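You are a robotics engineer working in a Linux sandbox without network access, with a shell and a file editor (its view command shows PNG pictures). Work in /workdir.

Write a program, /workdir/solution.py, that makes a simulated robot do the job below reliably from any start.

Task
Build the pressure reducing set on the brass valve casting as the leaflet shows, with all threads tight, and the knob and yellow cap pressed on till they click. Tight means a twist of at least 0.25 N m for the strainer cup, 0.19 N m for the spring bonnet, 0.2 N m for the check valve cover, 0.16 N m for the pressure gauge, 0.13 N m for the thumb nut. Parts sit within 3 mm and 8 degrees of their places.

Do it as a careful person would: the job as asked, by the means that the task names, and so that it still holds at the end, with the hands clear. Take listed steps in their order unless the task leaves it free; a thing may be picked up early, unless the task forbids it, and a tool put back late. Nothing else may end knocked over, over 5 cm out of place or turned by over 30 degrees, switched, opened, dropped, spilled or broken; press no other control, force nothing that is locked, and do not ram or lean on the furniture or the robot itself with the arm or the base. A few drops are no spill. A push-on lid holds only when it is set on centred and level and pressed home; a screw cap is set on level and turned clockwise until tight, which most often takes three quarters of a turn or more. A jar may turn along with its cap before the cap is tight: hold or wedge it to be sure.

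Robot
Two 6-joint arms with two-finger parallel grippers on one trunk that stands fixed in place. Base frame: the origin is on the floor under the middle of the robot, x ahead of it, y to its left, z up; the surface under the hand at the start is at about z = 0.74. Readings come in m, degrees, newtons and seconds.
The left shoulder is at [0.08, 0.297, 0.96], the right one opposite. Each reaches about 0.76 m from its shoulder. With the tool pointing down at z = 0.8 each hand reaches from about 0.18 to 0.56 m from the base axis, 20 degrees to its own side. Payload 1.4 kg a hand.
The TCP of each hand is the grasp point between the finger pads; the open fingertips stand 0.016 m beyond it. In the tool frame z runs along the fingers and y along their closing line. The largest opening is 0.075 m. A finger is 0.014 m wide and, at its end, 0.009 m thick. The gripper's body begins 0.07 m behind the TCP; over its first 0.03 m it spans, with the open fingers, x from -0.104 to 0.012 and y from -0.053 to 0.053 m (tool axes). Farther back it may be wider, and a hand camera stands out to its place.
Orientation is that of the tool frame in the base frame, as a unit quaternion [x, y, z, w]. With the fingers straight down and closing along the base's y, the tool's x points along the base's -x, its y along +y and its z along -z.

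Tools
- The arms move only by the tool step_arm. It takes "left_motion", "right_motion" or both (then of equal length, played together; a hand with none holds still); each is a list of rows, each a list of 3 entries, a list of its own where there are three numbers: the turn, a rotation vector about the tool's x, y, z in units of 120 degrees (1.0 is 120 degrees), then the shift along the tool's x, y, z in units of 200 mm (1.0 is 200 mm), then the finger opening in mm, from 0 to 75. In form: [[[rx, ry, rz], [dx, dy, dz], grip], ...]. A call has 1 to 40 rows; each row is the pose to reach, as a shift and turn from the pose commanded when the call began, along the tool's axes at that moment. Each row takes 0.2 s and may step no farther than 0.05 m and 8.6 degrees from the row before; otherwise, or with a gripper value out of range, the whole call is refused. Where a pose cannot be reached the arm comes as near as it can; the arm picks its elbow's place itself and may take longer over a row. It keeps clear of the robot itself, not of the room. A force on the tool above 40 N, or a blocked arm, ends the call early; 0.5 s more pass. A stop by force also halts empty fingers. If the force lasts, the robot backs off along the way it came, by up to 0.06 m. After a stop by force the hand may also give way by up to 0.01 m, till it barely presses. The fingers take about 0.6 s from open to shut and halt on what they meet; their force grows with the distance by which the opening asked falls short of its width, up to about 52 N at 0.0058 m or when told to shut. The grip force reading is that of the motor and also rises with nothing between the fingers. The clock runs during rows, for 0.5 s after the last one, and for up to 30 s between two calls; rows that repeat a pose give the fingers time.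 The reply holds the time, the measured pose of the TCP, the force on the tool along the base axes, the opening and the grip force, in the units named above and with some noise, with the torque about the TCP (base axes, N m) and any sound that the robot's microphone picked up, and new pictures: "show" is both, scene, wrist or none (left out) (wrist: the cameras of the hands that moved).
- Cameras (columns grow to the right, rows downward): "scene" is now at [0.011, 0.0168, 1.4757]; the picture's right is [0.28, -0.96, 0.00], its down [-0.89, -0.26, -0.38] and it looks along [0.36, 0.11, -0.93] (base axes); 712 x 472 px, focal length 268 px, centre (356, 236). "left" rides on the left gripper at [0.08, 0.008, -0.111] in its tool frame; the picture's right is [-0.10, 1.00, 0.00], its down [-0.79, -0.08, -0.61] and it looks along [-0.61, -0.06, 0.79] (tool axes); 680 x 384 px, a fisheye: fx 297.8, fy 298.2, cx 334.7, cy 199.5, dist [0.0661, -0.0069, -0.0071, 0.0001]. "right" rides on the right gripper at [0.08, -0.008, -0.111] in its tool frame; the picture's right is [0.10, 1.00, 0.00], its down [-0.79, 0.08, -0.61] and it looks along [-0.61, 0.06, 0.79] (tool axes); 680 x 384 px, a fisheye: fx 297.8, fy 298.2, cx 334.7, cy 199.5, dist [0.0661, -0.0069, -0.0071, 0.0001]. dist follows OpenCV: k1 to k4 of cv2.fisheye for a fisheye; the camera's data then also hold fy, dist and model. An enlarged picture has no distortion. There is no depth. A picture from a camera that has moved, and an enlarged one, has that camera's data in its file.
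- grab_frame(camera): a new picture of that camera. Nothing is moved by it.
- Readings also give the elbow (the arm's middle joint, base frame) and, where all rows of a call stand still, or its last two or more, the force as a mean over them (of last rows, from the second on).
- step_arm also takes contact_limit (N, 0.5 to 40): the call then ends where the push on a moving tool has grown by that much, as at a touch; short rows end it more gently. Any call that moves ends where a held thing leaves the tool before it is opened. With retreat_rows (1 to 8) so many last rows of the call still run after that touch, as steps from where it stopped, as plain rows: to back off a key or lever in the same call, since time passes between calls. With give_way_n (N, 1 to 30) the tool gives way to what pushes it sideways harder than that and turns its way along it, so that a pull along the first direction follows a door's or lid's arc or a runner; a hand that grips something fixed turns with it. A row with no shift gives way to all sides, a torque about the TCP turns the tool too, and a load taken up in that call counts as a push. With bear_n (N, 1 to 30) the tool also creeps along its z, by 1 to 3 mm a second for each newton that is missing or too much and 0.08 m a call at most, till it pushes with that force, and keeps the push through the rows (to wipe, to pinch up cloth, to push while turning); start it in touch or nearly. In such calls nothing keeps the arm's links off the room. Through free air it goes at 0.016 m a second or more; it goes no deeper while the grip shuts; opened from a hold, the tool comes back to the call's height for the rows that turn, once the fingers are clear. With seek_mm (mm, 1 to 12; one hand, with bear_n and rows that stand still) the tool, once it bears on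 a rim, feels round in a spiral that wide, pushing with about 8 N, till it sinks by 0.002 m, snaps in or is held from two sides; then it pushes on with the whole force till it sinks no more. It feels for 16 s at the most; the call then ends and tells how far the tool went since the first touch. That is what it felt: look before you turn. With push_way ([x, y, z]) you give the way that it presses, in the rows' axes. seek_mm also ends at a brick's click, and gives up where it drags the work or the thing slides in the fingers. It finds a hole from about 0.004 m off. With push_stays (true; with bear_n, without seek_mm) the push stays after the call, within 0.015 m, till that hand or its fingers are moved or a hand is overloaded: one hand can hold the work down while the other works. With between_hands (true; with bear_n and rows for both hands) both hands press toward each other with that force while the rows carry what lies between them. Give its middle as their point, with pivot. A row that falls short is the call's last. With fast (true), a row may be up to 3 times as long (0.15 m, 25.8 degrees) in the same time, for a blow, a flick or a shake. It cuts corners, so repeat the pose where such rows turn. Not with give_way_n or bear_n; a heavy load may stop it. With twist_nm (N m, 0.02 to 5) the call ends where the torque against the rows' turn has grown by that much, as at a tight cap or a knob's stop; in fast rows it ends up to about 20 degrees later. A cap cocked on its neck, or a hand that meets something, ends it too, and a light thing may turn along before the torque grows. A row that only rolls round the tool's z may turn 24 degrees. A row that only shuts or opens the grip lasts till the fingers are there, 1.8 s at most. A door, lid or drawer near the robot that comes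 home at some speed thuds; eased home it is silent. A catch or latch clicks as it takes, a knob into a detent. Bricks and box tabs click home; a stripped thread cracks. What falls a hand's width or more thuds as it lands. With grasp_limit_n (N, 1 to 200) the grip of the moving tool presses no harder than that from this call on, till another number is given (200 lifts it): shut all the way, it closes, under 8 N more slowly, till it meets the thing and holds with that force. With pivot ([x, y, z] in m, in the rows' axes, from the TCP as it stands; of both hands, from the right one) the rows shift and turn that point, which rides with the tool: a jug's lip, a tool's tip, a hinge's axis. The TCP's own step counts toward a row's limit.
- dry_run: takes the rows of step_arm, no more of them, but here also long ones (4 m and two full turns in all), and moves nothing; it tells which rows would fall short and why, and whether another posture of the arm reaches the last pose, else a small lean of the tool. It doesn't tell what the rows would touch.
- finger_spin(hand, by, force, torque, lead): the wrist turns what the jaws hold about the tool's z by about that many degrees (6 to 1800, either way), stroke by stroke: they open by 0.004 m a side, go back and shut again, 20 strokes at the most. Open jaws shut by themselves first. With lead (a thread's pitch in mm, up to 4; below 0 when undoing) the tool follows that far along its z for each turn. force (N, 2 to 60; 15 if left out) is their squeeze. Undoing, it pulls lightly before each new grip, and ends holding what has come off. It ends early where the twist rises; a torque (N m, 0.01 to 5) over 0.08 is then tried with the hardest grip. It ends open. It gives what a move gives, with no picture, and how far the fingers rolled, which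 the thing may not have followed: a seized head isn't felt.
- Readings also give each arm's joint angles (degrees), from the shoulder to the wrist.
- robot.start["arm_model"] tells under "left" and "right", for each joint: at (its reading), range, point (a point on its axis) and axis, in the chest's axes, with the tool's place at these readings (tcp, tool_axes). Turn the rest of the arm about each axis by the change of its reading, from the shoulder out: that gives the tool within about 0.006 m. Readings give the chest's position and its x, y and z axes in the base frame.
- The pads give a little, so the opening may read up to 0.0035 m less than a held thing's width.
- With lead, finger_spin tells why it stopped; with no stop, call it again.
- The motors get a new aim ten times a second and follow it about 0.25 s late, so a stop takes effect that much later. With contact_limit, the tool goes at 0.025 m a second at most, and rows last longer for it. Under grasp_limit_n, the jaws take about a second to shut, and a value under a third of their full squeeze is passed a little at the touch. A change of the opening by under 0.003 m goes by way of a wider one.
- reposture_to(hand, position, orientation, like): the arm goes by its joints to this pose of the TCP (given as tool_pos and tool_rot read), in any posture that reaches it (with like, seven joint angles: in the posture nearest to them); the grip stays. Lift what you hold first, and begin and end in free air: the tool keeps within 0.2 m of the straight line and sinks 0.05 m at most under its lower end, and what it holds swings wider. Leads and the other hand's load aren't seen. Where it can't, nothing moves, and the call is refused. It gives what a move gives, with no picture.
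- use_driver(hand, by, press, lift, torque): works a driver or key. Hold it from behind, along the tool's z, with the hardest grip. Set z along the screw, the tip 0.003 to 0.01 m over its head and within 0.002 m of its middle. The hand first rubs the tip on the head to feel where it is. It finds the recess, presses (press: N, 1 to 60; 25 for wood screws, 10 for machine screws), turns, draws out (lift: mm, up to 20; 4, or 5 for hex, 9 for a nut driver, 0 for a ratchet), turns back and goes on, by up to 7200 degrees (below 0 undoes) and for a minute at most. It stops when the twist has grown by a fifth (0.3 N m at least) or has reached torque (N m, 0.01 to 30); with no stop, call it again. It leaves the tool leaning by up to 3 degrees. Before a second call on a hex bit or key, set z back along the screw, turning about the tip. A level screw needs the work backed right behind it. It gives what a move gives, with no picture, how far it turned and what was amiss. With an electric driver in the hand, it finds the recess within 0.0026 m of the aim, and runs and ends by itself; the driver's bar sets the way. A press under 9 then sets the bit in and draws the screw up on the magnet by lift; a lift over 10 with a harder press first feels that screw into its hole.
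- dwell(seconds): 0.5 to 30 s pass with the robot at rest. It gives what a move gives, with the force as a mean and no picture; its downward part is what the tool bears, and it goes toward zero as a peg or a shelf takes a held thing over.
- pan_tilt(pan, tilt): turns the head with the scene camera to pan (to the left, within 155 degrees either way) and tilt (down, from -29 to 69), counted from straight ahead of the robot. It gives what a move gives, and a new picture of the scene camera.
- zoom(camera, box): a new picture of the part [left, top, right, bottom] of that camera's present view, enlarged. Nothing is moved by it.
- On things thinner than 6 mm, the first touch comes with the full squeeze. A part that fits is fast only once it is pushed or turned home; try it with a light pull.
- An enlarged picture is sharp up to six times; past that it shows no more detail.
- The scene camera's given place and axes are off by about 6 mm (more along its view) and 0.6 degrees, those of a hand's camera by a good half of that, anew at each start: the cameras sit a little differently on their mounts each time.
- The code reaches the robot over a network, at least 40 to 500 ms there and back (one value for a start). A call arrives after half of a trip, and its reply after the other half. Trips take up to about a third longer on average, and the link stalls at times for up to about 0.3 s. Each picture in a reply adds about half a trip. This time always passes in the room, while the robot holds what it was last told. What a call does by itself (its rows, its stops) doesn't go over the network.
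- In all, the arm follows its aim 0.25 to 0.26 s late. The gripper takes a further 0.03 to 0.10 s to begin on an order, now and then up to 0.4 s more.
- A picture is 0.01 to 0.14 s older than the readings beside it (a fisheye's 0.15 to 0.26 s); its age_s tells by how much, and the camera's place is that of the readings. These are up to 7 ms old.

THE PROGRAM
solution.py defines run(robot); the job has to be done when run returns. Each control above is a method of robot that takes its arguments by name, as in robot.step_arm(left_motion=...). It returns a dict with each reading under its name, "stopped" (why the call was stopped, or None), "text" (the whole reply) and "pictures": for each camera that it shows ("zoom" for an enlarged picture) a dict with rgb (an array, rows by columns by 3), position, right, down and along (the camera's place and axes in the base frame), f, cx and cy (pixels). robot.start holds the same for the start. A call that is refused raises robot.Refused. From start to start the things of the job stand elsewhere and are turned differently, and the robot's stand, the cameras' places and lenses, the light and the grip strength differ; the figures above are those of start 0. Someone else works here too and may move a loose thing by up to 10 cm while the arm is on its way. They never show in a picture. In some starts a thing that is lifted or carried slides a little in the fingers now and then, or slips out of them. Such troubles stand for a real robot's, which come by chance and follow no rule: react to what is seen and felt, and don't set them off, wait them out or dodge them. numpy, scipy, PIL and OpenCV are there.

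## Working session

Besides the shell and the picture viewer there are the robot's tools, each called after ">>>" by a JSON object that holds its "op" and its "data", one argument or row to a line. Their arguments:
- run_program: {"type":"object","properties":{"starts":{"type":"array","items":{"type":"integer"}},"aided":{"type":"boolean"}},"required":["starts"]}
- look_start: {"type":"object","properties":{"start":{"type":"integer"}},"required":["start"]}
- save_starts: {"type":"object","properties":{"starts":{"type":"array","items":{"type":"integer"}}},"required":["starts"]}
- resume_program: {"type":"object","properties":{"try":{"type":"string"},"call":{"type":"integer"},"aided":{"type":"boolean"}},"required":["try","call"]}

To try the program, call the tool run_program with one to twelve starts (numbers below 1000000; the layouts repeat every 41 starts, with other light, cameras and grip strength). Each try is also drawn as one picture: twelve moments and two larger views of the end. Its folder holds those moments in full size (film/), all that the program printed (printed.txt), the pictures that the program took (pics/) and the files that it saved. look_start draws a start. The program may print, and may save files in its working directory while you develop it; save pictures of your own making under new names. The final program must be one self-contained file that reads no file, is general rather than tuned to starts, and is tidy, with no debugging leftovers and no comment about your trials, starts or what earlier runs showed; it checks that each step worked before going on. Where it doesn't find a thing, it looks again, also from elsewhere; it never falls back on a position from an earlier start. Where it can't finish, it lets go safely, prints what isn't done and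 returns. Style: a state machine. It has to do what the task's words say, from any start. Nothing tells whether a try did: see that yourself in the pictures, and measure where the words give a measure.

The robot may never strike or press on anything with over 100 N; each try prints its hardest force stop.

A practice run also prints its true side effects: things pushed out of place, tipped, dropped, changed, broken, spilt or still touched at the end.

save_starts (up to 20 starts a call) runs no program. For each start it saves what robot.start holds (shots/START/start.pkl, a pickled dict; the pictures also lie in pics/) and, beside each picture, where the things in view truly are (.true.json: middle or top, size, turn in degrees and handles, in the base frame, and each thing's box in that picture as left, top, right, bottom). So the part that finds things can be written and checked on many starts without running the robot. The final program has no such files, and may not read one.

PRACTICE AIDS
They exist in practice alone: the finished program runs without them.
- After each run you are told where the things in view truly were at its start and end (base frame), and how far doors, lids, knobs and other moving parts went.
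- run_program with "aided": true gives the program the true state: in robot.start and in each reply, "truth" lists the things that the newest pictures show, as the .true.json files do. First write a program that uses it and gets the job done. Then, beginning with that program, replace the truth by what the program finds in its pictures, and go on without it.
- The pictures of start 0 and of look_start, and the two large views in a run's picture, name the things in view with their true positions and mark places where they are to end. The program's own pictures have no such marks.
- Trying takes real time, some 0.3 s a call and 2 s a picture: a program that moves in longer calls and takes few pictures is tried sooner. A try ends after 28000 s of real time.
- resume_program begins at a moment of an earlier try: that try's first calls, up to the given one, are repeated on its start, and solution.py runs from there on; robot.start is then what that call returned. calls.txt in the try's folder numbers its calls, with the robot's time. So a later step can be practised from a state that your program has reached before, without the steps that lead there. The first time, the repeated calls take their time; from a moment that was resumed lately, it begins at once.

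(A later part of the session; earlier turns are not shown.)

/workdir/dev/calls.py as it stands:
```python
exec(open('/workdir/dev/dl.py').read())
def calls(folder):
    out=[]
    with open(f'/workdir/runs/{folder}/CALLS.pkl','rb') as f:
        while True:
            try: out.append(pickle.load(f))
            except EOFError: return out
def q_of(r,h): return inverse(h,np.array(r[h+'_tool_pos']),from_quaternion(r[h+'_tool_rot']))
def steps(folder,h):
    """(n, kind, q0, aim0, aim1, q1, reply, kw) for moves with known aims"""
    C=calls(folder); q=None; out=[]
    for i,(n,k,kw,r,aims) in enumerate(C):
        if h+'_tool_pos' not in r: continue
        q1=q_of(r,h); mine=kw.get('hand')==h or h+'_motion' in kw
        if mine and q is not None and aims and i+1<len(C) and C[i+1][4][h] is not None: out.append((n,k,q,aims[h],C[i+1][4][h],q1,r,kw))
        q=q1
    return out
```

```bash
cd /workdir; cat src/l_fit.py src/m_job.py; cat dev/y.py dev/h.py
```

```text
# ---------------------------------------------------------------- fitting parts to the casting

class Fitting:
    """Sets a part in its place with the right hand, and makes it fast."""

    def __init__(self, hands, kind):
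        self.hands, self.rig, self.scene = hands, hands.rig, hands.scene
        self.arm, self.kind, self.site = hands.right, kind, Site(hands.scene, kind)
        self.R = self.offset = self.yaw = self.on = self.back = None
        self.engaged = self.fast = False

    def plan(self, held, width):
        self.hands.make_way("right", self.site.at(0))
        cost, self.yaw, self.on, self.back = self.site.plan(held, width)
        if not np.isfinite(cost):
            raise Trouble(f"there is no room to fit the {self.kind.name}")
        self.R, self.offset = self.site.turn_for(held, self.yaw), held.p

    def pose(self, z, turn=0.0):
        """The tool's pose with the part's foot at this height."""
        R = rot_z(turn) @ self.R
        return self.site.at(z) - R @ self.offset, R

    def foot(self):
        p, R = self.arm.pose
        return (p + R @ self.offset)[2] - TABLE_Z

    def look(self):
        """Finds the hand, the part in it and the port anew."""
        hands = self.hands
        wide = self.rig.hand_view("right")[0]
        if hands.look_at_held() < 0.15:
            raise Trouble(f"the {self.kind.name} does not lie right in the fingers")
        self.scene.look_at_casting(self.arm, wide, self.site.at(self.kind.mouth), [hands.carried()])
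        self.R, self.offset = self.site.turn_for(hands.held, self.yaw), hands.held.p

    def run(self):
        self.plan(self.hands.held, self.hands.width)
        for _ in range(3):
            self.hands.travel(self.arm, *self.pose(self.site.top + 16 * MM))
            aimed = self.pose(0)[0]
            self.look()
            if norm(self.pose(0)[0] - aimed) > 10 * MM:
                self.plan(self.hands.held, self.hands.width)
            elif self.enter() and self.fasten():
                return self.let_go()
            else:
                self.arm.relax()
                self.hands.rise(self.arm, max(self.site.top + 16 * MM - self.foot(), 0))
        raise Trouble(f"the {self.kind.name} did not go in")

    # ---- setting in

    def line_up(self, z, lead):
        """Comes down to just above a height, with the part over the port's middle."""
        for _ in range(3):
            for above in np.arange(lead, 1.9 * MM, -2.5 * MM):
                self.arm.creep(self.arm.solve_near(*self.pose(z + above)))
            if norm((self.arm.pose[0] - self.pose(z)[0])[:2]) < 1.1 * MM:
                break

    def sink(self, z):
        """Lowers the part in stages too short to press hard; tells whether it got there."""
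        while self.foot() > z + 2 * MM:
            was = self.foot()
            goal = max(z - 1 * MM, was - 9 * MM)
            self.arm.move(*self.pose(goal), step=0.003)
            if was - self.foot() < 0.45 * (was - goal):
                return False
        return True

    def entered(self):
        self.hands.check_hold(self.arm)
        return self.foot() < self.kind.start + min(0.4 * (self.kind.mouth - self.kind.start), 3 * MM)

    def enter(self):
        kind, top = self.kind, self.site.top
        self.arm.clicked = False
        self.line_up(top, 9.5 * MM)
        if top > kind.mouth + 10 * MM and self.sink(kind.mouth + 10 * MM):
            self.line_up(kind.mouth, 7 * MM)
        self.sink(kind.start)
        if not self.entered():
            self.arm.stay(3, bear_n=8, seek_mm=8)
        return self.entered() or self.arm.clicked or (kind.fix == "screw" and self.foot() < kind.mouth - 2.5 * MM)

    def let_go(self):
        kind, arm = self.kind, self.arm
        arm.relax()
        if not kind.fix and self.foot() < kind.start - 2 * MM:
            p, R = arm.pose
            arm.creep(arm.solve(p + UP * (kind.start - self.foot()), R))
        self.hands.release(self.hands.width + 7, TABLE_Z + max(kind.start + kind.height, self.site.top))

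    # ---- making fast

    def fasten(self):
        self.engaged = True
        self.fast = {"screw": self.screw, "click": self.press, None: lambda: True}[self.kind.fix]()
        self.engaged = self.fast
        return self.fast

    def press(self):
        for force in (9, 15, 22, 28):
            if not self.arm.clicked:
                self.arm.stay(6, bear_n=force)
        return self.arm.clicked

    def turned(self):
        turn = azimuth((self.arm.pose[1] @ self.R.T)[:, 0])
        middle = (self.on + self.back) / 2
        return middle + wrap(turn - middle)

    def stroke(self, last, z, step, **options):
        """Turns the tool about the port; gives the clockwise turn made and whether it was stopped."""
        first = self.turned()
        turns = np.linspace(first, last, int(abs(last - first) / step) + 2)[1:]
        reply = self.arm.play_path([self.arm.solve(*self.pose(z, turn)) for turn in turns], **options)
        return first - self.turned(), bool(reply["stopped"])

    def regrip(self, turn, z):
        self.arm.stay(grip=self.hands.width + 8)
        self.stroke(turn, z, 16 * DEG, fast=True)
        self.arm.approach(*self.pose(z, turn), 1.0 * MM)
        self.arm.stay(grip=0, grasp_limit_n=FIRM)
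        self.hands.check_hold(self.arm)

    def screw(self):
        """Turns the part down its thread and tightens it; undoes it again where it jams early."""
        kind, total, jams = self.kind, 0.0, 0
        full = (kind.start - kind.seat) / kind.pitch * 2 * np.pi
        while total < full + 600 * DEG:
            z = max(kind.start - kind.pitch * total / (2 * np.pi), kind.seat)
            if self.turned() - self.on < 22 * DEG:
                self.regrip(self.back, z)
            left = full - 50 * DEG - total
            end = self.on if left < 15 * DEG else max(self.on, self.turned() - left)
            pace = dict(step=7.5 * DEG, twist_nm=0.24)
            if total < 90 * DEG:
                pace.update(bear_n=4)
            elif -150 * DEG < left < 15 * DEG:
                pace.update(step=2 * DEG, twist_nm=0.17, bear_n=60 * kind.torque)
            made, stopped = self.stroke(end, z, **pace)
            total += made
            if stopped and left - made < 200 * DEG and self.tighten(z):
                return True
            jams = jams + 1 if made < 10 * DEG else 0
            if jams > 2:
                self.unscrew(total + 180 * DEG, z)
                return False
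        raise Trouble(f"the {kind.name} turns without getting tight")

    def unscrew(self, angle, z):
        while angle > 0:
            if self.back - self.turned() < 22 * DEG:
                self.regrip(self.on, z)
            made = -self.stroke(self.back, z, 7.5 * DEG)[0]
            if made < 5 * DEG:
                raise Trouble(f"the {self.kind.name} is jammed")
            angle, z = angle - made, min(z + self.kind.pitch * made / (2 * np.pi), self.kind.start)

    def tighten(self, z):
        """Twists by small steps, bearing down so that the casting stays put, till the torque is there."""
        arm, torque, readings = self.arm, self.kind.torque, []
        if self.turned() - self.on < 25 * DEG:
            self.regrip(self.back, z)
        arm.stay(6, bear_n=90 * torque)
        while len(readings) < 22 and (len(readings) < 3 or np.mean(readings[-2:]) < torque + 0.25):
            arm.twist(1.5 * DEG, bear_n=90 * torque)
            readings.append(arm.torque[2])
        arm.relax()
        return np.mean(readings[-3:]) > torque + 0.12

    # ---- checking

    def inspect(self):
        """With the empty hand above the port: the part as it sits there, and how well the picture bears that out."""
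        arm, kind, site = self.arm, self.kind, self.site
        arm.stay(grip=OPEN)
        wide = self.rig.hand_view("right")[0]
        self.scene.look_at_casting(arm, wide, site.at(kind.mouth), [site.part(kind.seat)])
        view = self.rig.hand_zoom("right", site.part(kind.seat).middle, site.part(0).size + 15 * MM)
        others = [self.scene.casting, *self.scene.built(), *fingers_at(*arm.pose, arm.width)]
        return max((refine(site.part(z), [view], np.array([0.4, 0.4, 2]) * MM, [0.03, 0.03, 0.05], (1.5, 1, 0.6), others)
                    for z in np.arange(kind.seat, kind.mouth + 2 * MM, 3 * MM)), key=lambda fit: fit[1])


# ---------------------------------------------------------------- the job

class Job:
    """The state machine: each state does one step and gives the state that follows."""

    SETBACKS, HANDLINGS = 7, 14

    def __init__(self, robot):
        self.robot, self.rig = robot, Rig(robot)
        self.scene = self.hands = self.fitting = None
        self.todo, self.uncalibrated = list(KINDS.values()), list(SIDE)
        self.setbacks = self.handlings = self.slides = 0

    def run(self):
        state = self.set_up
        while state:
            try:
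                state = state()
            except (Trouble, self.robot.Refused) as trouble:
                state = self.after(state, trouble)
        print("Not done: " + ", ".join(kind.name for kind in self.todo) if self.todo else "The set is built.")

    def after(self, state, trouble):
        print(f"Setback in {state.__name__}: {trouble}")
        self.setbacks += 1
        if state == self.finish or self.setbacks > self.SETBACKS + 2:
            return None
        return self.finish if self.setbacks > self.SETBACKS else self.set_up if state == self.set_up else self.recover

    def set_up(self):
        views = self.rig.head_views()
        self.scene = Scene(self.rig)
        self.hands = Handling(self.rig, self.scene)
        self.scene.survey(*views)
        while self.uncalibrated:
            self.rig.calibrate(self.uncalibrated[0])
            del self.uncalibrated[0]
        self.hands.search()
        return self.choose

    def choose(self):
        if not self.todo:
            return self.finish
        if not self.scene.fitted and self.slides < 2 and self.scene.casting_shift() is not None:
            return self.place_casting
        return self.fetch if self.todo[0].name in self.scene.loose else self.find

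    def place_casting(self):
        scene, shift = self.scene, self.scene.casting_shift()
        scene.reserved = [Solid(CASTING, scene.casting.p + shift, scene.casting.R)]
        for name in scene.in_the_way(shift)[:1]:
            self.count_handling()
            self.hands.transfer(KINDS[name])
            return self.choose
        scene.reserved, self.slides = [], 2
        self.hands.slide_casting(shift)
        self.hands.survey()
        return self.choose

    def find(self):
        self.hands.survey()
        self.hands.search()
        if self.todo[0].name not in self.scene.loose:
            raise Trouble(f"the {self.todo[0].name} was not found")
        return self.choose

    def count_handling(self):
        self.handlings += 1
        if self.handlings > self.HANDLINGS:
            raise Trouble(f"the {self.todo[0].name} was handled often, to no avail")

    def fetch(self):
        kind = self.todo[0]
        self.count_handling()
        grasp = self.hands.final_grasp(kind)
        if grasp:
            return self.fit if self.hands.pick(kind, grasp, FIRM) else self.choose
        self.hands.transfer(kind)
        return self.choose

    def fit(self):
        self.fitting = Fitting(self.hands, self.todo[0])
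        self.fitting.run()
        return self.check

    def check(self):
        kind = self.todo[0]
        part, share = self.fitting.inspect()
        self.scene.fitted[kind.name] = Solid(kind.shape, [kind.port, 0, kind.seat], rot_z(np.pi))
        del self.todo[0]
        self.hands.spurned.clear()
        self.fitting, self.setbacks, self.handlings = None, 0, 0
        return self.choose

    def make_safe(self):
        """Leaves both hands empty and raised."""
        hands, fitting = self.hands, self.fitting
        if hands.held:
            hands.check_hold(hands.arm)
        if hands.held and fitting and fitting.engaged:
            fitting.let_go()
        for arm in self.rig.arms.values():
            if arm.pose[0][2] < 0.92:
                arm.relax()
                if not hands.holds(arm) and arm.grip < arm.width:
                    arm.stay(grip=arm.width + 8)
                hands.rise(arm, 0.93 - arm.pose[0][2])
        if hands.held:
            hands.put_down()

    def recover(self):
        self.make_safe()
        self.fitting = None
        return self.find

    def finish(self):
        if self.hands and self.scene.casting:
            self.make_safe()
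            for hand in SIDE:
                self.hands.retire(hand)


def run(robot):
    Job(robot).run()


# ---- dev logging wrappers (never changes what the program decides, but for skipping a part that fails)
import resource
def T_of(job,name,cam='right'):
    R=job.robot; t=R.truth.get(name); return t
def wrapm(cls,name,after=None,before=None):
    f=getattr(cls,name)
    def g(self,*a,**k):
        c=before(self,*a,**k) if before else None
        r=f(self,*a,**k)
        if after:
            try: after(self,r,c,*a,**k)
            except Exception: print('LOGERR',traceback.format_exc()[-400:])
        return r
    g.__name__=name; setattr(cls,name,g)
JOB=None; LASTV={}; REC=[]
def rec(tag,**k):
    """keeps the last wide+zoom poses (pictures are in pics/ by call number) and the scene"""
    S=JOB.scene; ps=lambda s:s and (s.p,s.R)
    REC.append(dict(tag=tag,n=JOB.robot.n,views=dict(LASTV),casting=ps(S.casting),fitted=list(S.fitted),loose={n:ps(s) for n,s in S.loose.items()},board=(S.board.centre,S.board.yaw),leaflet=ps(S.leaflet),
                    arms={h:(*a.pose,a.width) for h,a in JOB.rig.arms.items()},truth={o['name']:o for o in JOB.robot.last.get('truth') or []},alltruth=dict(JOB.robot.truth),**k))
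    pickle.dump(REC,open('REC.pkl','wb'))
def _v(key,v): LASTV[key+'0']=LASTV.get(key); LASTV[key]=(JOB.robot.npic,v.p,v.R)
wrapm(Rig,'hand_view',lambda s,r,c,*a,**k:(_v('wide',r[0]),LASTV.__setitem__('mat',r[1])))
wrapm(Rig,'hand_zoom',lambda s,r,c,*a,**k:_v('zoom',r))
Q=[]
for _n in ('confirm','search','follow'): wrapm(Evidence,_n,lambda s,r,c,*a,_n=_n,**k:Q.append(f'{_n[0]}{r.quality:.2f}'))
SH=[]; _refine=refine
def refine(*a,**k): r=_refine(*a,**k); SH.append(round(float(r[1]),2)); return r
def clr(*a,**k): Q.clear(); SH.clear()
def off_of():
    return at_height(JOB.scene.casting.p-JOB.robot.truth['valve casting']['centre'],0) if 'valve casting' in JOB.robot.truth else np.zeros(3)
def a_survey(s,r,c,*a):
    print(f'SURVEY t {JOB.robot.t:.0f} missing',[k.name for k in s.missing()],'casting',s.casting.p[:2]*1000,f'{azimuth(s.casting.R[:,0])/DEG:.0f} sh {SH[0]}','tilted',{n:round(angle_between(p.axis,UP)/DEG) for n,p in s.loose.items() if p.axis[2]<.999},f'mem {resource.getrusage(0).ru_maxrss/1000:.0f}'); rec('survey')
wrapm(Scene,'survey',a_survey,clr)
wrapm(Scene,'look_round',lambda s,r,c,arm,pt:(print('  scan',arm.hand,pt[:2],[k.name for k in s.missing()]),rec('scan',point=pt)))
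_look_at=Scene.look_at
def look_at(self,arm,kind):
    clr(); was=self.loose[kind.name]
    try: return _look_at(self,arm,kind)
    finally:
        f=self.loose.get(kind.name); t=JOB.robot.truth.get(kind.name,{})
        print(f'  look {arm.hand[0]} {kind.name} mat {LASTV["mat"]:d}',*Q[:4],SH,'moved',f and (f.middle-was.middle)*1000,'tilt',f and round(angle_between(f.axis,UP)/DEG),t.get('tilt'),f'n {JOB.robot.n}'); rec('look',kind=kind.name,hand=arm.hand,was=(was.p,was.R))
Scene.look_at=look_at
_lac=Scene.look_at_casting
def look_at_casting(self,arm,wide,point,others):
    clr(); was=self.casting
    try: return _lac(self,arm,wide,point,others)
    finally:
        print(f'    port mat {LASTV["mat"]:d}',*Q,SH,'moved',(self.casting.at(was.local(point))-point)[:2]*1000,f'{wrap(azimuth(self.casting.R[:,0])-azimuth(was.R[:,0]))/DEG:.1f}'); rec('port',point=point,was=(was.p,was.R),kind=JOB.todo[0].name)
Scene.look_at_casting=look_at_casting
wrapm(Handling,'pick',lambda s,r,c,kind,g,force:print(f'  pick {g.arm.hand[0]} {kind.name} F{force} c {g.cost:.1f} lean {g.lean/DEG:.0f} at',g.p[:2],f'w {g.width:.0f}/{g.arm.width:.1f} ok {r} t {JOB.robot.t:.0f}'))
wrapm(Handling,'put_down',lambda s,r,c:print('  put',s.scene.loose[s.kind.name].p,'q',s.quarters))
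wrapm(Handling,'slide_casting',lambda s,r,c,shift:print('  slid',shift*1000,(s.scene.casting.p-c)*1000),lambda s,shift:s.scene.casting.p.copy())
wrapm(Handling,'look_at_held',lambda s,r,c:(print('    held',SH,'d',(s.held.p-s.taken.p)*1000,'axis',s.held.axis[:2]/DEG),rec('held',kind=s.kind.name,held=(s.held.p,s.held.R),taken=(s.taken.p,s.taken.R))),clr)
def where(F): p,R=F.arm.pose; return ((p+R@F.offset-F.site.at(0))*1000).round(1)
wrapm(Fitting,'plan',lambda F,r,c,*a:print(f'    yaw {F.yaw/DEG:.0f} span {F.on/DEG:.0f} {F.back/DEG:.0f} d {norm((F.site.at(0)-base_of("right"))[:2])*1000:.0f}'))
TR=[]
wrapm(Fitting,'line_up',lambda F,r,c,*a:TR.append(f'L{where(F)}'))
wrapm(Fitting,'sink',lambda F,r,c,*a:TR.append(f'S{where(F)}'))
def a_enter(F,r,c): print('    enter',r,*TR,f'E{where(F)}' if 'mean force' in str(F.arm.reply.keys()) and F.arm.aim is None else '',f'start {F.kind.start*1000:.0f}',f'n {JOB.robot.n}'); TR.clear()
wrapm(Fitting,'enter',a_enter)
wrapm(Fitting,'stroke',lambda F,r,c,*a,**k:None if k.get('fast') else TR.append(f"{r[0]/DEG:.0f}{'!' if r[1] else ''}"))
wrapm(Arm,'twist',lambda A,r,c,*a,**k:TR.append(f'{A.torque[2]*100:.0f}'))
wrapm(Fitting,'tighten',lambda F,r,c,*a:TR.append(f']{r}'),lambda F,*a:TR.append('['))
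_fasten=Fitting.fasten
def fasten(F):
    try: return _fasten(F)
    finally:
        if F.kind.fix: print('    fasten',F.fast,*TR,where(F),f'F {F.arm.force[2]:.0f}')
        TR.clear()
Fitting.fasten=fasten
def true_seat(kind):
    R=JOB.robot; t={o['name']:o for o in R.last.get('truth') or []}.get(kind.name); c=R.truth.get('valve casting')
    if not t or not c: return None
    d=(np.array(t['centre'])-c['centre']-kind.port*heading(c['yaw']*DEG))[:2]*1000
    return d,(t['foot_top_z'][0]-.74-kind.seat)*1000,t['tilt']
def a_inspect(F,r,c):
    so=r[0]; t=true_seat(F.kind); bad=t and ((F.kind.round and norm(t[0])>4) or abs(t[1])>2 or (t[2]>5 and not(F.kind.either_way and t[2]>175)))
    print(f'    SEEN dz {(so.p[2]-TABLE_Z-F.kind.seat)*1000:.1f} tilt {angle_between(so.axis,UP)/DEG:.0f} sh {r[1]:.2f}','TRUE',t and f'{t[0]} dz {t[1]:.0f} tilt {t[2]}','BAD' if bad else '',f't {JOB.robot.t:.0f} n {JOB.robot.n}'); rec('check',kind=F.kind.name,true=t)
wrapm(Fitting,'inspect',a_inspect)
_choose=Job.choose
def choose(self):
    if self.todo and getattr(self,'cur',None)!=self.todo[0].name:
        self.cur=self.todo[0].name; print(f'== {self.cur} t {self.robot.t:.0f}'); stash(self.robot,self,self.cur) if STASH else None
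    if self.todo and self.todo[0].name==STOP_AT: return self.finish
    return _choose(self)
Job.choose=choose
_after=Job.after
def after(self,state,trouble):
    print('!!',state.__name__,str(trouble)[:200],f't {self.robot.t:.0f} n {self.robot.n}',self.robot.truth.get(self.todo[0].name) if self.todo else ''); TR and print('    tr',*TR); TR.clear()
    if SKIP and self.setbacks>=SKIP and state!=self.set_up and self.todo and self.setbacks<SKIP+3:
        print('SKIPPED',self.todo[0].name); del self.todo[0]; self.setbacks=self.handlings=0; self.hands.spurned.clear(); self.skips=getattr(self,'skips',0)+1
        if self.skips>3: self.todo=[]
        self.scene.missing=lambda S=self.scene:[k for k in self.todo if k.name not in S.loose]
        return self.recover if self.todo else self.finish
    return _after(self,state,trouble)
Job.after=after
def guard(f):
    def g(self):
        try: return f(self)
        except (Trouble,self.robot.Refused): raise
        except Exception as e: print('CRASH',traceback.format_exc()[-1500:]); raise Trouble('crash '+repr(e))
    g.__name__=f.__name__; return g
for _n in ('set_up','choose','place_casting','find','fetch','fit','check','recover','finish'): setattr(Job,_n,guard(getattr(Job,_n)))
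import fcntl,ctypes
_sv=Scene.survey
def survey(self,*a):
    with open('/workdir/tmp/lock','w') as L:
        fcntl.flock(L,fcntl.LOCK_EX)
        try: return _sv(self,*a)
        finally: ctypes.CDLL('libc.so.6').malloc_trim(0)
Scene.survey=survey
SKIP,STOP_AT,STASH=3,None,False
def run(robot):
    global JOB
    robot=Counted(robot); JOB=Job(robot); robot.rig=JOB.rig; JOB.run(); print(f'END t {robot.t:.0f} cpu {time.process_time():.0f}')


# ---- dev harness
import pickle, time, sys, io, os, json, traceback
np.set_printoptions(precision=2,suppress=True,linewidth=220)
class Counted:
    def __init__(self,robot,n=0): self.__dict__.update(r=robot,n=n,start=robot.start,Refused=robot.Refused,last=robot.start,t=robot.start.get('t',0),truth={},f=open('CALLS.pkl','wb'),rig=None,npic=0)
    def __getattr__(self,k):
        f=getattr(self.r,k)
        def g(**kw):
            rep=f(**kw); self.n+=1; self.last=rep; self.t=rep.get('t',self.t)
            if rep.get('pictures'): self.npic=self.n
            for o in rep.get('truth') or []: self.truth[o['name']]=o
            pickle.dump((self.n,k,kw,{a:b for a,b in rep.items() if a!='pictures'},{h:a.aim for h,a in self.rig.arms.items()} if self.rig else None),self.f); self.f.flush()
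            return rep
        return g
class _P(pickle.Pickler):
    def persistent_id(self,o):
        if isinstance(o,(int,float,str,tuple,list,dict,np.ndarray)): return None
        if isinstance(o,Counted): return 'robot'
        if isinstance(o,type) and globals().get(o.__name__) is o: return 'class:'+o.__name__
        if 'KINDS' in globals():
            for k,v in KINDS.items():
                if o is v: return 'kind:'+k
                if o is v.shape: return 'shape:'+k
            if o is CASTING: return 'class:CASTING'
class _U(pickle.Unpickler):
    def persistent_load(self,k): return self.robot if k=='robot' else (KINDS[k[5:]] if k.startswith('kind:') else SHAPES[k[6:]] if k.startswith('shape:') else globals()[k[6:]])
    def find_class(self,m,n):
        return globals()[n] if n in globals() and isinstance(globals()[n],type) else super().find_class(m,n)
def stash(robot,obj,tag=''):
    with open(f'st_{robot.n}.pkl','wb') as f: _P(f).dump(obj)
    print(f'[stash {robot.n} t={robot.t:.0f} {tag}]')
def unstash(robot,folder,n):
    with open(f'/workdir/runs/{folder}/st_{n}.pkl','rb') as f:
        u=_U(f); u.robot=robot; robot.n=n; return u.load()
def keep(name,v):
    cv2.imwrite(name+'.png',v.rgb[:,:,::-1])
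    json.dump(dict(position=v.p.tolist(),right=v.R[:,0].tolist(),down=v.R[:,1].tolist(),along=v.R[:,2].tolist(),f=v.f[0],fy=v.f[1],cx=v.centre[0],cy=v.centre[1],**({} if v.dist is None else dict(dist=v.dist.tolist(),model='fisheye'))),open(name+'.json','w'))
START=int(os.getcwd().split('start')[-1]) if 'start' in os.getcwd() else int(os.environ.get('START',1))
_out=open('OUT.txt','w',buffering=1); _print=print
def print(*a): _print(*a,file=_out)
```

```bash
cd /workdir; cat dev/rp.py dev/show.py dev/sum.py; cat runs/026_start0/OUT.txt | cut -c1-260
```

```text
"""replay helpers"""
exec(open('/workdir/dev/calls.py').read())
@lru_cache(maxsize=None)
def picmap(folder):
    ns=[n for n,k,*_ in calls(folder) if k in('grab_frame','zoom','pan_tilt')]
    fs=sorted((f for f in glob.glob(f'/workdir/runs/{folder}/pics/*.png') if not os.path.basename(f).startswith('000')),key=lambda f:int(os.path.basename(f).split('_')[0]))
    assert abs(len(ns)-len(fs))<2,(len(ns),len(fs)); return dict(zip(ns,fs))
def recs(folder): return pickle.load(open(f'/workdir/runs/{folder}/REC.pkl','rb'))
def view_of(folder,r,key):
    n,p,R=r['views'][key]; return load(picmap(folder)[n]).posed(p,R)
def fitted_of(r):
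    c=Solid(CASTING,*r['casting']); return c,{n:Solid(SHAPES[n],[KINDS[n].port,0,KINDS[n].seat],rot_z(np.pi)).carried(c.p,c.R) for n in r['fitted']}
def draw(v,*solids,others=(),colours=((255,0,255),(255,255,0),(0,255,255),(255,80,0)),sp=2*MM):
    im=v.rgb.copy()
    for s,c in zip(solids,itertools.cycle(colours)):
        for u in np.clip(v.project(s.edges(v.p,sp,others)[0]),-99,9999): cv2.circle(im,(int(u[0]*16),int(u[1]*16)),14,c,-1,cv2.LINE_AA,4)
    return im
def label(im,t): cv2.putText(im,t,(3,16),0,0.55,(255,255,0),2); return im
def fit(im,w=450,h=254): return cv2.resize(im,(w,h),interpolation=cv2.INTER_AREA)
class FakeArm:
    def __init__(s,hand,p,R,w): s.hand,s.pose,s.width=hand,(p,R),w
class FakeRig:
    def __init__(s,f,r): s.f,s.r=f,r
    def hand_view(s,*a): return view_of(s.f,s.r,'wide'),True
    def hand_zoom(s,*a): return view_of(s.f,s.r,'zoom')
def scene_of(f,r):
    S=object.__new__(Scene); S.rig=FakeRig(f,r); S.board=Board(*r['board']); S.casting=Solid(CASTING,*r['casting']); S.leaflet=r['leaflet'] and Solid(LEAFLET,*r['leaflet'])
    S.fitted={n:Solid(SHAPES[n],[KINDS[n].port,0,KINDS[n].seat],rot_z(np.pi)) for n in r['fitted']}; S.loose={n:Solid(SHAPES[n],*v) for n,v in r['loose'].items()}
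    S.pegs=[p.carried(S.board.centre,rot_z(S.board.yaw)) for p in PEGS]; S.reserved=[]; return S
exec(open('/workdir/dev/calls.py').read())
f,a,b=sys.argv[1],int(sys.argv[2]),int(sys.argv[3]); h=sys.argv[4] if len(sys.argv)>4 else 'right'
for n,k,kw,r,aims in calls(f):
    if a<=n<=b and h+'_tool_pos' in r:
        rows=kw.get(h+'_motion'); o={x:y for x,y in kw.items() if x not in ('left_motion','right_motion','position','orientation','like','hand')}
        print(n,k[:4],len(rows) if rows else '',round(rows[-1][2]) if rows else '',o or '',f"t {r['t']:.1f}",(np.array(r[h+'_tool_pos'])*1000).round(1),'F',r[h+'_contact_force'],'T',r[h+'_torque'][2],'w',round(r[h+'_grip_width']*1000,1),r[h+'_grasp_force'],'roll',r[h+'_joint angles'][6],(r['stopped'] or '')[:200],r.get('heard',''))
"""sum.py run [starts]: per part, the lines of note"""
import sys,glob,re
run=sys.argv[1]; W=int(__import__('os').environ.get('W',170))
for d in sorted(glob.glob(f'/workdir/runs/{run}_start*'),key=lambda d:int(d.split('start')[-1])):
    s=d.split('start')[-1]
    if sys.argv[2:] and s not in sys.argv[2:]: continue
    L=open(d+'/OUT.txt').read().replace('np.float64','').split('\n'); print('####',s,L[-2],'|',L[-3][:150]); part=''; last=None
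    for l in L:
        if l.startswith('=='): part=l[3:].split(' t ')[0]
        if re.search(r'^!!|BAD|SKIPPED|CRASH|LOGERR|enter False|fasten False',l):
            l=re.sub(r"\{'name.*'centre': (\[.*?\]).*'tilt': (\d+).*",r'\1 \2',l); l=re.sub(r'\s+',' ',l)
            key=re.sub(r'[\d.]+','',l)
            if key!=last: print(f' {part.split()[-1] if part else ""}:',l[:W])
            last=key
SURVEY t 18 missing [] casting [ 368.31 -153.95] -89 sh 0.49 tilted {'setting knob': 36, 'spring bonnet': 99, 'slip ring': 44} mem 300
== cup seal t 90
  look l cup seal mat 1 c1.02 [0.85] moved [1.03 1.35 0.13] tilt 0 0 n 60
  pick l cup seal F25 c 1.8 lean 0 at [0.36 0.41] w 43/41.9 ok True t 104
  put [ 0.26 -0.05  0.74] q 0
  look r cup seal mat 1 c0.93 [0.87] moved [1.44 0.26 0.18] tilt 0 0 n 84
  pick r cup seal F200 c 0.9 lean 0 at [ 0.26 -0.05] w 43/41.3 ok True t 136
    yaw 60 span -45 90 d 368
    held [0.78] d [ 0.02  0.04 -0.  ] axis [0.46 0.14]
    port mat 1 [0.61] moved [0.06 0.09] 0.2
    enter True L[ 0.3  0.3 57.7] S[ 0.3  0.3 42.1]  start 43 n 103
    port mat 1 [0.59] moved [-0.64 -0.51] -0.0
    SEEN dz 0.3 tilt 0 sh 0.91 TRUE [-0.01  1.01] dz 0 tilt 0  t 164 n 113
== strainer mesh t 164
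  look l strainer mesh mat 1 c1.05 [0.7] moved [-0.08  0.72  0.  ] tilt 0 0 n 119
  pick l strainer mesh F25 c 0.6 lean 0 at [0.5  0.41] w 23/23.3 ok True t 184
  put [ 0.26 -0.05  0.74] q 0
  look r strainer mesh mat 1 c0.93 [0.71] moved [-0.31  0.15  0.03] tilt 0 0 n 144
  pick r strainer mesh F200 c 0.8 lean 0 at [ 0.26 -0.05] w 23/22.6 ok True t 219
    yaw 35 span -125 120 d 368
    held [0.72] d [-0.6  -0.02 -0.  ] axis [1.01 0.02]
    port mat 1 [0.52] moved [0.7  0.78] -0.1
    enter True L[-0.1 -0.5 57.1] S[ 0.5 -0.  37.5]  start 38 n 165
    port mat 1 [0.54] moved [-0.41 -0.26] 0.0
    SEEN dz 1.9 tilt 2 sh 0.84 TRUE [-0.01  1.01] dz 0 tilt 0  t 246 n 175
== strainer cup t 246
  look l strainer cup mat 1 c0.79 s0.79 [0.75] moved [-0.38  0.37  0.19] tilt 0 0 n 181
  pick l strainer cup F25 c 0.5 lean 0 at [0.49 0.32] w 39/38.2 ok True t 266
  put [ 0.26 -0.05  0.74] q 0
  look r strainer cup mat 1 c0.93 s0.93 [0.78] moved [ 0.23 -1.11  0.17] tilt 0 0 n 204
  pick r strainer cup F200 c 0.9 lean 0 at [ 0.26 -0.05] w 39/37.2 ok True t 298
    yaw 35 span -125 120 d 368
    held [0.71] d [-1.08 -0.16 -0.  ] axis [ 0.59 -0.05]
    port mat 1 [0.53] moved [0.55 0.46] 0.1
    enter True L[ 0.3  0.1 99.8] S[-0.3  0.2 63.5] L[ 0.7  0.6 57.9] S[ 0.2 -0.4 50.7]  start 50 n 229
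    fasten True 124 244 245 244 172 61! [ 11 28 44 39 55 59 ]True [ 4.8 -1.7 45. ] F 2
    port mat 1 f0.65 [0.29, 0.51, 0.32, 0.37, 0.41, 0.39] moved [-0.04  1.6 ] -3.4
    SEEN dz 0.6 tilt 0 sh 0.80 TRUE [0.02 2.08] dz 0 tilt 0  t 454 n 279
== reducer cartridge t 454
  look l reducer cartridge mat 1 c1.19 s1.19 [0.9] moved [-0.04  0.7  -0.07] tilt 0 0 n 285
  pick l reducer cartridge F25 c 2.1 lean 0 at [0.57 0.37] w 12/10.6 ok True t 476
  put [ 0.26 -0.05  0.74] q 0
  look r reducer cartridge mat 1 c1.03 s1.01 [0.95] moved [-0.33  1.62 -0.03] tilt 0 0 n 311
  pick r reducer cartridge F200 c 0.5 lean 0 at [ 0.26 -0.05] w 12/10.4 ok True t 510
    yaw 15 span -110 20 d 338
    held [0.82] d [-1.4   0.15  0.  ] axis [ 0.41 -0.12]
    port mat 1 [0.49] moved [0.16 0.95] -0.4
    enter True L[ 0.6 -0.5 56.5] S[ 0.8  0.  39. ]  start 41 n 337
    port mat 1 [0.48] moved [-0.16  0.01] -0.0
    SEEN dz -0.5 tilt 0 sh 0.91 TRUE [0.16 1.  ] dz 0 tilt 0  t 545 n 348
== diaphragm t 545
  look l diaphragm mat 1 c0.95 [0.91] moved [0.6  0.53 0.16] tilt 0 0 n 353
  pick l diaphragm F25 c 0.9 lean 0 at [0.36 0.34] w 20/18.6 ok True t 561
  put [ 0.26 -0.05  0.74] q 0
  look r diaphragm mat 1 c0.72 [0.92] moved [-0.13  2.07  0.17] tilt 0 0 n 379
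  pick r diaphragm F200 c 0.9 lean 0 at [ 0.26 -0.05] w 20/18.4 ok True t 596
    yaw -25 span -70 50 d 338
    held [0.83] d [-0.51  0.05  0.  ] axis [ 0.08 -0.01]
    port mat 1 [0.5] moved [-0.22 -0.1 ] -0.1
    enter True L[ 0.4  0.3 72.2] S[ 0.1 -0.4 57.4]  start 60 n 400
    port mat 1 [0.52] moved [0.39 0.2 ] 0.1
    SEEN dz 0.2 tilt 0 sh 0.92 TRUE [-0.84  1.  ] dz 0 tilt 0  t 627 n 411
== slip ring t 627
  look r slip ring mat 1 c1.05 s1.19 [0.95] moved [ 0.81  1.13 -0.55] tilt 41 41 n 417
  pick r slip ring F25 c 3.8 lean 0 at [0.5  0.09] w 36/35.1 ok True t 646
  put [ 0.47 -0.2   0.74] q 0
  look r slip ring mat 1 c1.19 s1.19 [0.93] moved [ 0.31 -0.45  0.13] tilt 0 0 n 437
  pick r slip ring F200 c 0.9 lean 0 at [ 0.47 -0.2 ] w 36/34.2 ok True t 673
    yaw -35 span -60 40 d 339
    held [0.9] d [-0.31 -0.12 -0.  ] axis [0.35 0.09]
    port mat 1 [0.51] moved [0.01 0.09] 0.0
    enter True L[ 0.9  0.8 72.9] S[ 0.7 -0.1 60. ]  start 60 n 457
    port mat 1 [0.54] moved [ 0.03 -0.08] 0.1
    SEEN dz 0.7 tilt 0 sh 0.96 TRUE [-0.84  2.  ] dz 0 tilt 0  t 700 n 467
== coil spring t 700
  look l coil spring mat 1 c1.05 s1.05 [0.77] moved [-0.05  0.81  0.02] tilt 0 0 n 473
  pick l coil spring F25 c 0.4 lean 0 at [0.29 0.21] w 26/25.7 ok True t 720
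  put [ 0.26 -0.05  0.74] q 0
  look r coil spring mat 1 c0.80 s0.80 [0.77] moved [-0.86 -0.96 -0.01] tilt 0 0 n 501
  pick r coil spring F200 c 0.9 lean 0 at [ 0.26 -0.05] w 26/25.7 ok True t 754
    yaw 10 span -105 25 d 339
    held [0.7] d [-0.9   0.16 -0.  ] axis [ 1.28 -0.02]
    port mat 1 [0.53] moved [0.19 0.28] -0.2
    enter True L[-0.1  0.1 71.6] S[-0.9 -0.1 60.3]  start 58 n 521
    port mat 1 [0.58] moved [-0.14 -0.02] -0.1
    SEEN dz -1.3 tilt 1 sh 0.75 TRUE [-0.84  1.  ] dz 0 tilt 0  t 782 n 531
== spring plate t 782
  look r spring plate mat 1 c0.78 s0.78 [0.9] moved [ 0.34  0.31 -0.04] tilt 0 0 n 537
!! fetch the fingers did not close on the spring plate as they should t 799 n 543 {'name': 'spring plate', 'centre': [0.466, 0.022, 0.749], 'size': [0.027, 0.027, 0.019], 'yaw': 82.0, 'tilt': 0, 'foot_top_z': [0.74, 0.759]}
Setback in fetch: the fingers did not close on the spring plate as they should
SURVEY t 822 missing [] casting [ 364.78 -151.  ] -93 sh 0.46 tilted {'setting knob': 36, 'spring bonnet': 99} mem 346
  look r spring plate mat 1 c0.83 s0.81 [0.89] moved [-0.57 -1.26 -0.04] tilt 0 0 n 568
  pick r spring plate F200 c 2.6 lean 0 at [0.46 0.02] w 12/10.6 ok True t 843
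    yaw 25 span -120 120 d 338
    held [0.84] d [ 1.86 -0.2  -0.  ] axis [-0.32 -0.14]
    port mat 1 [0.47] moved [0.46 0.53] 0.2
    enter True L[ 0.1 -0.6 98.6] S[-0.1 -0.4 91.2]  start 92 n 587
    port mat 1 [0.48] moved [0.13 0.03] -0.1
    SEEN dz -0.2 tilt 0 sh 0.95 TRUE [0.16 1.  ] dz -0 tilt 0  t 871 n 597
== spring bonnet t 871
  look r spring bonnet mat 1 c0.67 s0.77 [0.82] moved [-3.04  0.94 -0.34] tilt 99 99 n 603
!! fetch the fingers did not close on the spring bonnet as they should t 891 n 609 {'name': 'spring bonnet', 'centre': [0.345, 0.036, 0.762], 'size': [0.05, 0.05, 0.073], 'yaw': -17.0, 'tilt': 99, 'foot_top_z': [0.731, 0.792]}
Setback in fetch: the fingers did not close on the spring bonnet as they should
SURVEY t 913 missing [] casting [ 364.74 -151.01] -93 sh 0.45 tilted {'setting knob': 36, 'spring bonnet': 99} mem 346
  look l spring bonnet mat 1 c0.77 s0.79 [0.83] moved [ 1.59  2.31 -0.3 ] tilt 99 99 n 634
  pick l spring bonnet F25 c 2.9 lean 96 at [0.34 0.05] w 51/49.5 ok True t 938
  put [0.31 0.03 0.77] q 1
  look l spring bonnet mat 1 c0.00 s0.71 [0.83] moved [-1.74  3.89 -3.1 ] tilt 99 99 n 658
  pick l spring bonnet F25 c 6.4 lean 42 at [0.29 0.07] w 37/35.3 ok True t 971
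  put [0.29 0.06 0.74] q 0
  look r spring bonnet mat 1 c0.00 s0.79 [0.51] moved [ -6.72 -29.11   0.66] tilt 1 0 n 683
  pick r spring bonnet F200 c 0.7 lean 0 at [0.29 0.06] w 37/65.0 ok False t 993
  look r spring bonnet mat 1 c0.86 s1.01 [0.62] moved [ 0.47 -0.71  0.06] tilt 1 0 n 689
  pick r spring bonnet F200 c 0.7 lean 0 at [0.29 0.03] w 37/35.8 ok True t 1008
    yaw 60 span -155 85 d 338
    held [0.75] d [ 0.48 -0.23 -0.  ] axis [-0.03  0.44]
    port mat 1 f0.37 [0.4, 0.69] moved [ 1.3  -1.83] -1.2
    enter True L[  0.2   0.4 112.6] S[-1.1 -0.2 72.8] L[ 0.8 -0.8 66.3] S[-0.3  0.  57.9]  start 58 n 714
    fasten True 155 240 241 240 200! [ 20 37 40 39 37 37 42 41 42 49 ]True [ 1.   2.1 51.7] F 2
    port mat 1 [0.6] moved [0.7  0.55] 0.1
    SEEN dz 1.3 tilt 0 sh 0.86 TRUE [0.21 1.99] dz 0 tilt 0  t 1148 n 760
== setting knob t 1148
  look l setting knob mat 1 c0.34 s0.34 [0.84] moved [ 0.71 -0.61  1.31] tilt 43 36 n 766
  pick l setting knob F25 c 3.8 lean 18 at [0.27 0.46] w 34/33.4 ok True t 1166
  put [0.29 0.06 0.74] q 0
  look r setting knob mat 1 c1.17 s1.17 [0.94] moved [ 0.74 -0.93 -0.06] tilt 0 0 n 792
  pick r setting knob F200 c 0.9 lean 0 at [0.29 0.06] w 34/32.8 ok True t 1201
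    yaw 25 span -120 120 d 339
    held [0.91] d [-0.52  0.22  0.  ] axis [0.63 0.07]
    port mat 1 [0.48] moved [-0.48  0.2 ] -0.3
    enter True L[  0.5   0.5 130.2] S[  0.4  -0.1 116. ]  start 118 n 815
    fasten True [  1.    0.1 113.7] F 8
    port mat 1 [0.48] moved [0.09 0.07] 0.0
    SEEN dz -0.4 tilt 0 sh 0.93 TRUE [0.21 1.99] dz -0 tilt 0  t 1235 n 826
== fibre washer t 1235
  look l fibre washer mat 1 c0.90 [0.91] moved [0.57 0.15 0.03] tilt 0 0 n 831
  pick l fibre washer F25 c 2.0 lean 0 at [0.36 0.2 ] w 33/32.2 ok True t 1253
  put [0.29 0.06 0.74] q 0
  look r fibre washer mat 1 c1.15 [0.92] moved [1.2  2.53 0.08] tilt 0 0 n 858
  pick r fibre washer F200 c 0.9 lean 0 at [0.29 0.06] w 33/30.5 ok True t 1286
    yaw -60 span -45 15 d 316
    held [0.83] d [ 0.67 -0.11  0.  ] axis [-0.11  0.25]
    port mat 1 [0.66] moved [-0.2  -0.17] 0.1
    enter True L[-0.5 -0.5 62.4] S[-1.5 -0.1 59.2] E[-0.6  0.1 48.8] start 50 n 879
    port mat 1 [0.58] moved [ 0.51 -0.04] 0.1
    SEEN dz 0.6 tilt 0 sh 0.95 TRUE [-1.02  1.86] dz 0 tilt 0  t 1320 n 889
== check valve t 1320
  look r check valve mat 1 c1.19 s1.19 [0.87] moved [ 0.57 -0.04 -0.05] tilt 0 0 n 895
  pick r check valve F200 c 1.6 lean 0 at [0.39 0.08] w 14/12.0 ok True t 1340
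    yaw -45 span -60 10 d 316
    held [0.85] d [-1.06 -0.22 -0.01] axis [1.59 0.28]
    port mat 1 [0.55] moved [-0.15 -0.  ] 0.0
    enter False L[ 0.2 -0.5 62.9] S[-1.4  0.4 58. ] E[-1.3  0.7 56.9] start 40 n 919
    held [0.86] d [-1.22  0.01 -0.  ] axis [1.14 0.1 ]
    port mat 1 [0.54] moved [-0.    0.02] -0.0
    enter True L[ 0.2  0.1 62.8] S[ 1.  -0.5 37.5]  start 40 n 935
    port mat 1 [0.58] moved [0.01 0.04] -0.0
    SEEN dz 0.4 tilt 1 sh 0.94 TRUE [-0.02  1.86] dz 0 tilt 0  t 1408 n 946
== check valve cover t 1408
  look l check valve cover mat 1 c0.71 s0.71 [0.75] moved [ 0.51 -0.09  0.06] tilt 0 0 n 951
  pick l check valve cover F25 c 1.0 lean 0 at [0.44 0.18] w 33/32.0 ok True t 1427
  put [0.29 0.06 0.74] q 0
  look r check valve cover mat 1 c0.75 s0.75 [0.81] moved [ 0.91  2.75 -0.04] tilt 0 0 n 978
  pick r check valve cover F200 c 0.9 lean 0 at [0.29 0.06] w 33/32.0 ok True t 1459
    yaw -60 span -45 15 d 316
    held [0.74] d [ 0.16 -0.25 -0.  ] axis [ 1.54 -0.15]
    port mat 1 [0.69] moved [ 0.21 -0.  ] -0.0
    enter True L[ 0.3 -0.3 75.4] S[-0.5  0.2 69. ] L[-0.2  0.  63.3] S[-0.1 -0.4 56.4]  start 57 n 1001
    fasten True 45 60 59 60 60 60 60 60 60 60 60 60 60 60 60 60 41 60 31! [ 13 13 17 21 28 24 32 39 41 46 45 ]True [-0.2  1.6 49.6] F 1
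    port mat 1 [0.59] moved [ 0.66 -0.57] -0.0
    SEEN dz -0.8 tilt 1 sh 0.79 TRUE [-0.02  1.86] dz 0 tilt 0  t 1698 n 1121
== test point cap t 1698
  look r test point cap mat 1 c1.19 s1.19 [0.83] moved [ 0.29 -0.73 -0.01] tilt 0 0 n 1127
  pick r test point cap F200 c 1.7 lean 0 at [ 0.51 -0.06] w 16/14.9 ok True t 1715
    yaw -80 span -30 15 d 307
    held [0.88] d [-0.64 -0.25 -0.  ] axis [-0.19 -0.37]
    port mat 1 [0.65] moved [-0.64  0.2 ] -0.1
    enter True L[-1.5  0.1 55.6] S[-0.3 -0.9 46.2]  start 47 n 1154
    fasten True [-0.1 -1.1 42.1] F 16
    port mat 1 [0.6] moved [0.46 0.03] 0.1
    SEEN dz 2.5 tilt 1 sh 0.83 TRUE [0.14 0.79] dz 0 tilt 0  t 1756 n 1166
== pressure gauge t 1756
  look l pressure gauge mat 1 c0.66 s0.66 [0.85] moved [0.25 0.12 0.38] tilt 0 0 n 1171
  pick l pressure gauge F25 c 1.3 lean 0 at [0.56 0.44] w 41/39.5 ok True t 1775
!! fetch the left arm was stopped: stopped in row 8 (left hand): the held thing left the tool; the commanded pose is now the measured one t 1780 n 1182 {'name': 'pressure gauge', 'centre': [0.559, 0.293, 0.761], 'size': [0.04, 0.04, 0.042], 'yaw': 4.0, 'tilt':
Setback in fetch: the left arm was stopped: stopped in row 8 (left hand): the held thing left the tool; the commanded pose is now the measured one
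!! recover the pressure gauge slipped out of the fingers t 1784 n 1184 {'name': 'pressure gauge', 'centre': [0.559, 0.293, 0.761], 'size': [0.04, 0.04, 0.042], 'yaw': 4.0, 'tilt': 90, 'foot_top_z': [0.735, 0.786]}
Setback in recover: the pressure gauge slipped out of the fingers
!! find the casting was not found t 1801 n 1202 {'name': 'pressure gauge', 'centre': [0.559, 0.293, 0.761], 'size': [0.04, 0.04, 0.042], 'yaw': 4.0, 'tilt': 90, 'foot_top_z': [0.735, 0.786]}
Setback in find: the casting was not found
!! find the casting was not found t 1821 n 1219 {'name': 'pressure gauge', 'centre': [0.559, 0.293, 0.761], 'size': [0.04, 0.04, 0.042], 'yaw': 4.0, 'tilt': 90, 'foot_top_z': [0.735, 0.786]}
SKIPPED pressure gauge
!! find the casting was not found t 1841 n 1236 {'name': 'stop lever', 'centre': [0.3, 0.324, 0.766], 'size': [0.065, 0.017, 0.012], 'yaw': -90.0, 'tilt': 0, 'foot_top_z': [0.76, 0.772]}
Setback in find: the casting was not found
!! find the casting was not found t 1861 n 1253 {'name': 'stop lever', 'centre': [0.3, 0.324, 0.766], 'size': [0.065, 0.017, 0.012], 'yaw': -90.0, 'tilt': 0, 'foot_top_z': [0.76, 0.772]}
Setback in find: the casting was not found
!! find the casting was not found t 1881 n 1270 {'name': 'stop lever', 'centre': [0.3, 0.324, 0.766], 'size': [0.065, 0.017, 0.012], 'yaw': -90.0, 'tilt': 0, 'foot_top_z': [0.76, 0.772]}
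Setback in find: the casting was not found
!! find the casting was not found t 1900 n 1287 {'name': 'stop lever', 'centre': [0.3, 0.324, 0.766], 'size': [0.065, 0.017, 0.012], 'yaw': -90.0, 'tilt': 0, 'foot_top_z': [0.76, 0.772]}
SKIPPED stop lever
!! find the casting was not found t 1920 n 1304 {'name': 'thumb nut', 'centre': [0.246, 0.308, 0.747], 'size': [0.018, 0.018, 0.014], 'yaw': 100.0, 'tilt': 0, 'foot_top_z': [0.74, 0.754]}
Setback in find: the casting was not found
!! find the casting was not found t 1940 n 1321 {'name': 'thumb nut', 'centre': [0.246, 0.308, 0.747], 'size': [0.018, 0.018, 0.014], 'yaw': 100.0, 'tilt': 0, 'foot_top_z': [0.74, 0.754]}
Setback in find: the casting was not found
!! find the casting was not found t 1960 n 1338 {'name': 'thumb nut', 'centre': [0.246, 0.308, 0.747], 'size': [0.018, 0.018, 0.014], 'yaw': 100.0, 'tilt': 0, 'foot_top_z': [0.74, 0.754]}
Setback in find: the casting was not found
!! find the casting was not found t 1980 n 1355 {'name': 'thumb nut', 'centre': [0.246, 0.308, 0.747], 'size': [0.018, 0.018, 0.014], 'yaw': 100.0, 'tilt': 0, 'foot_top_z': [0.74, 0.754]}
SKIPPED thumb nut
The set is built.
END t 1980 cpu 220
```

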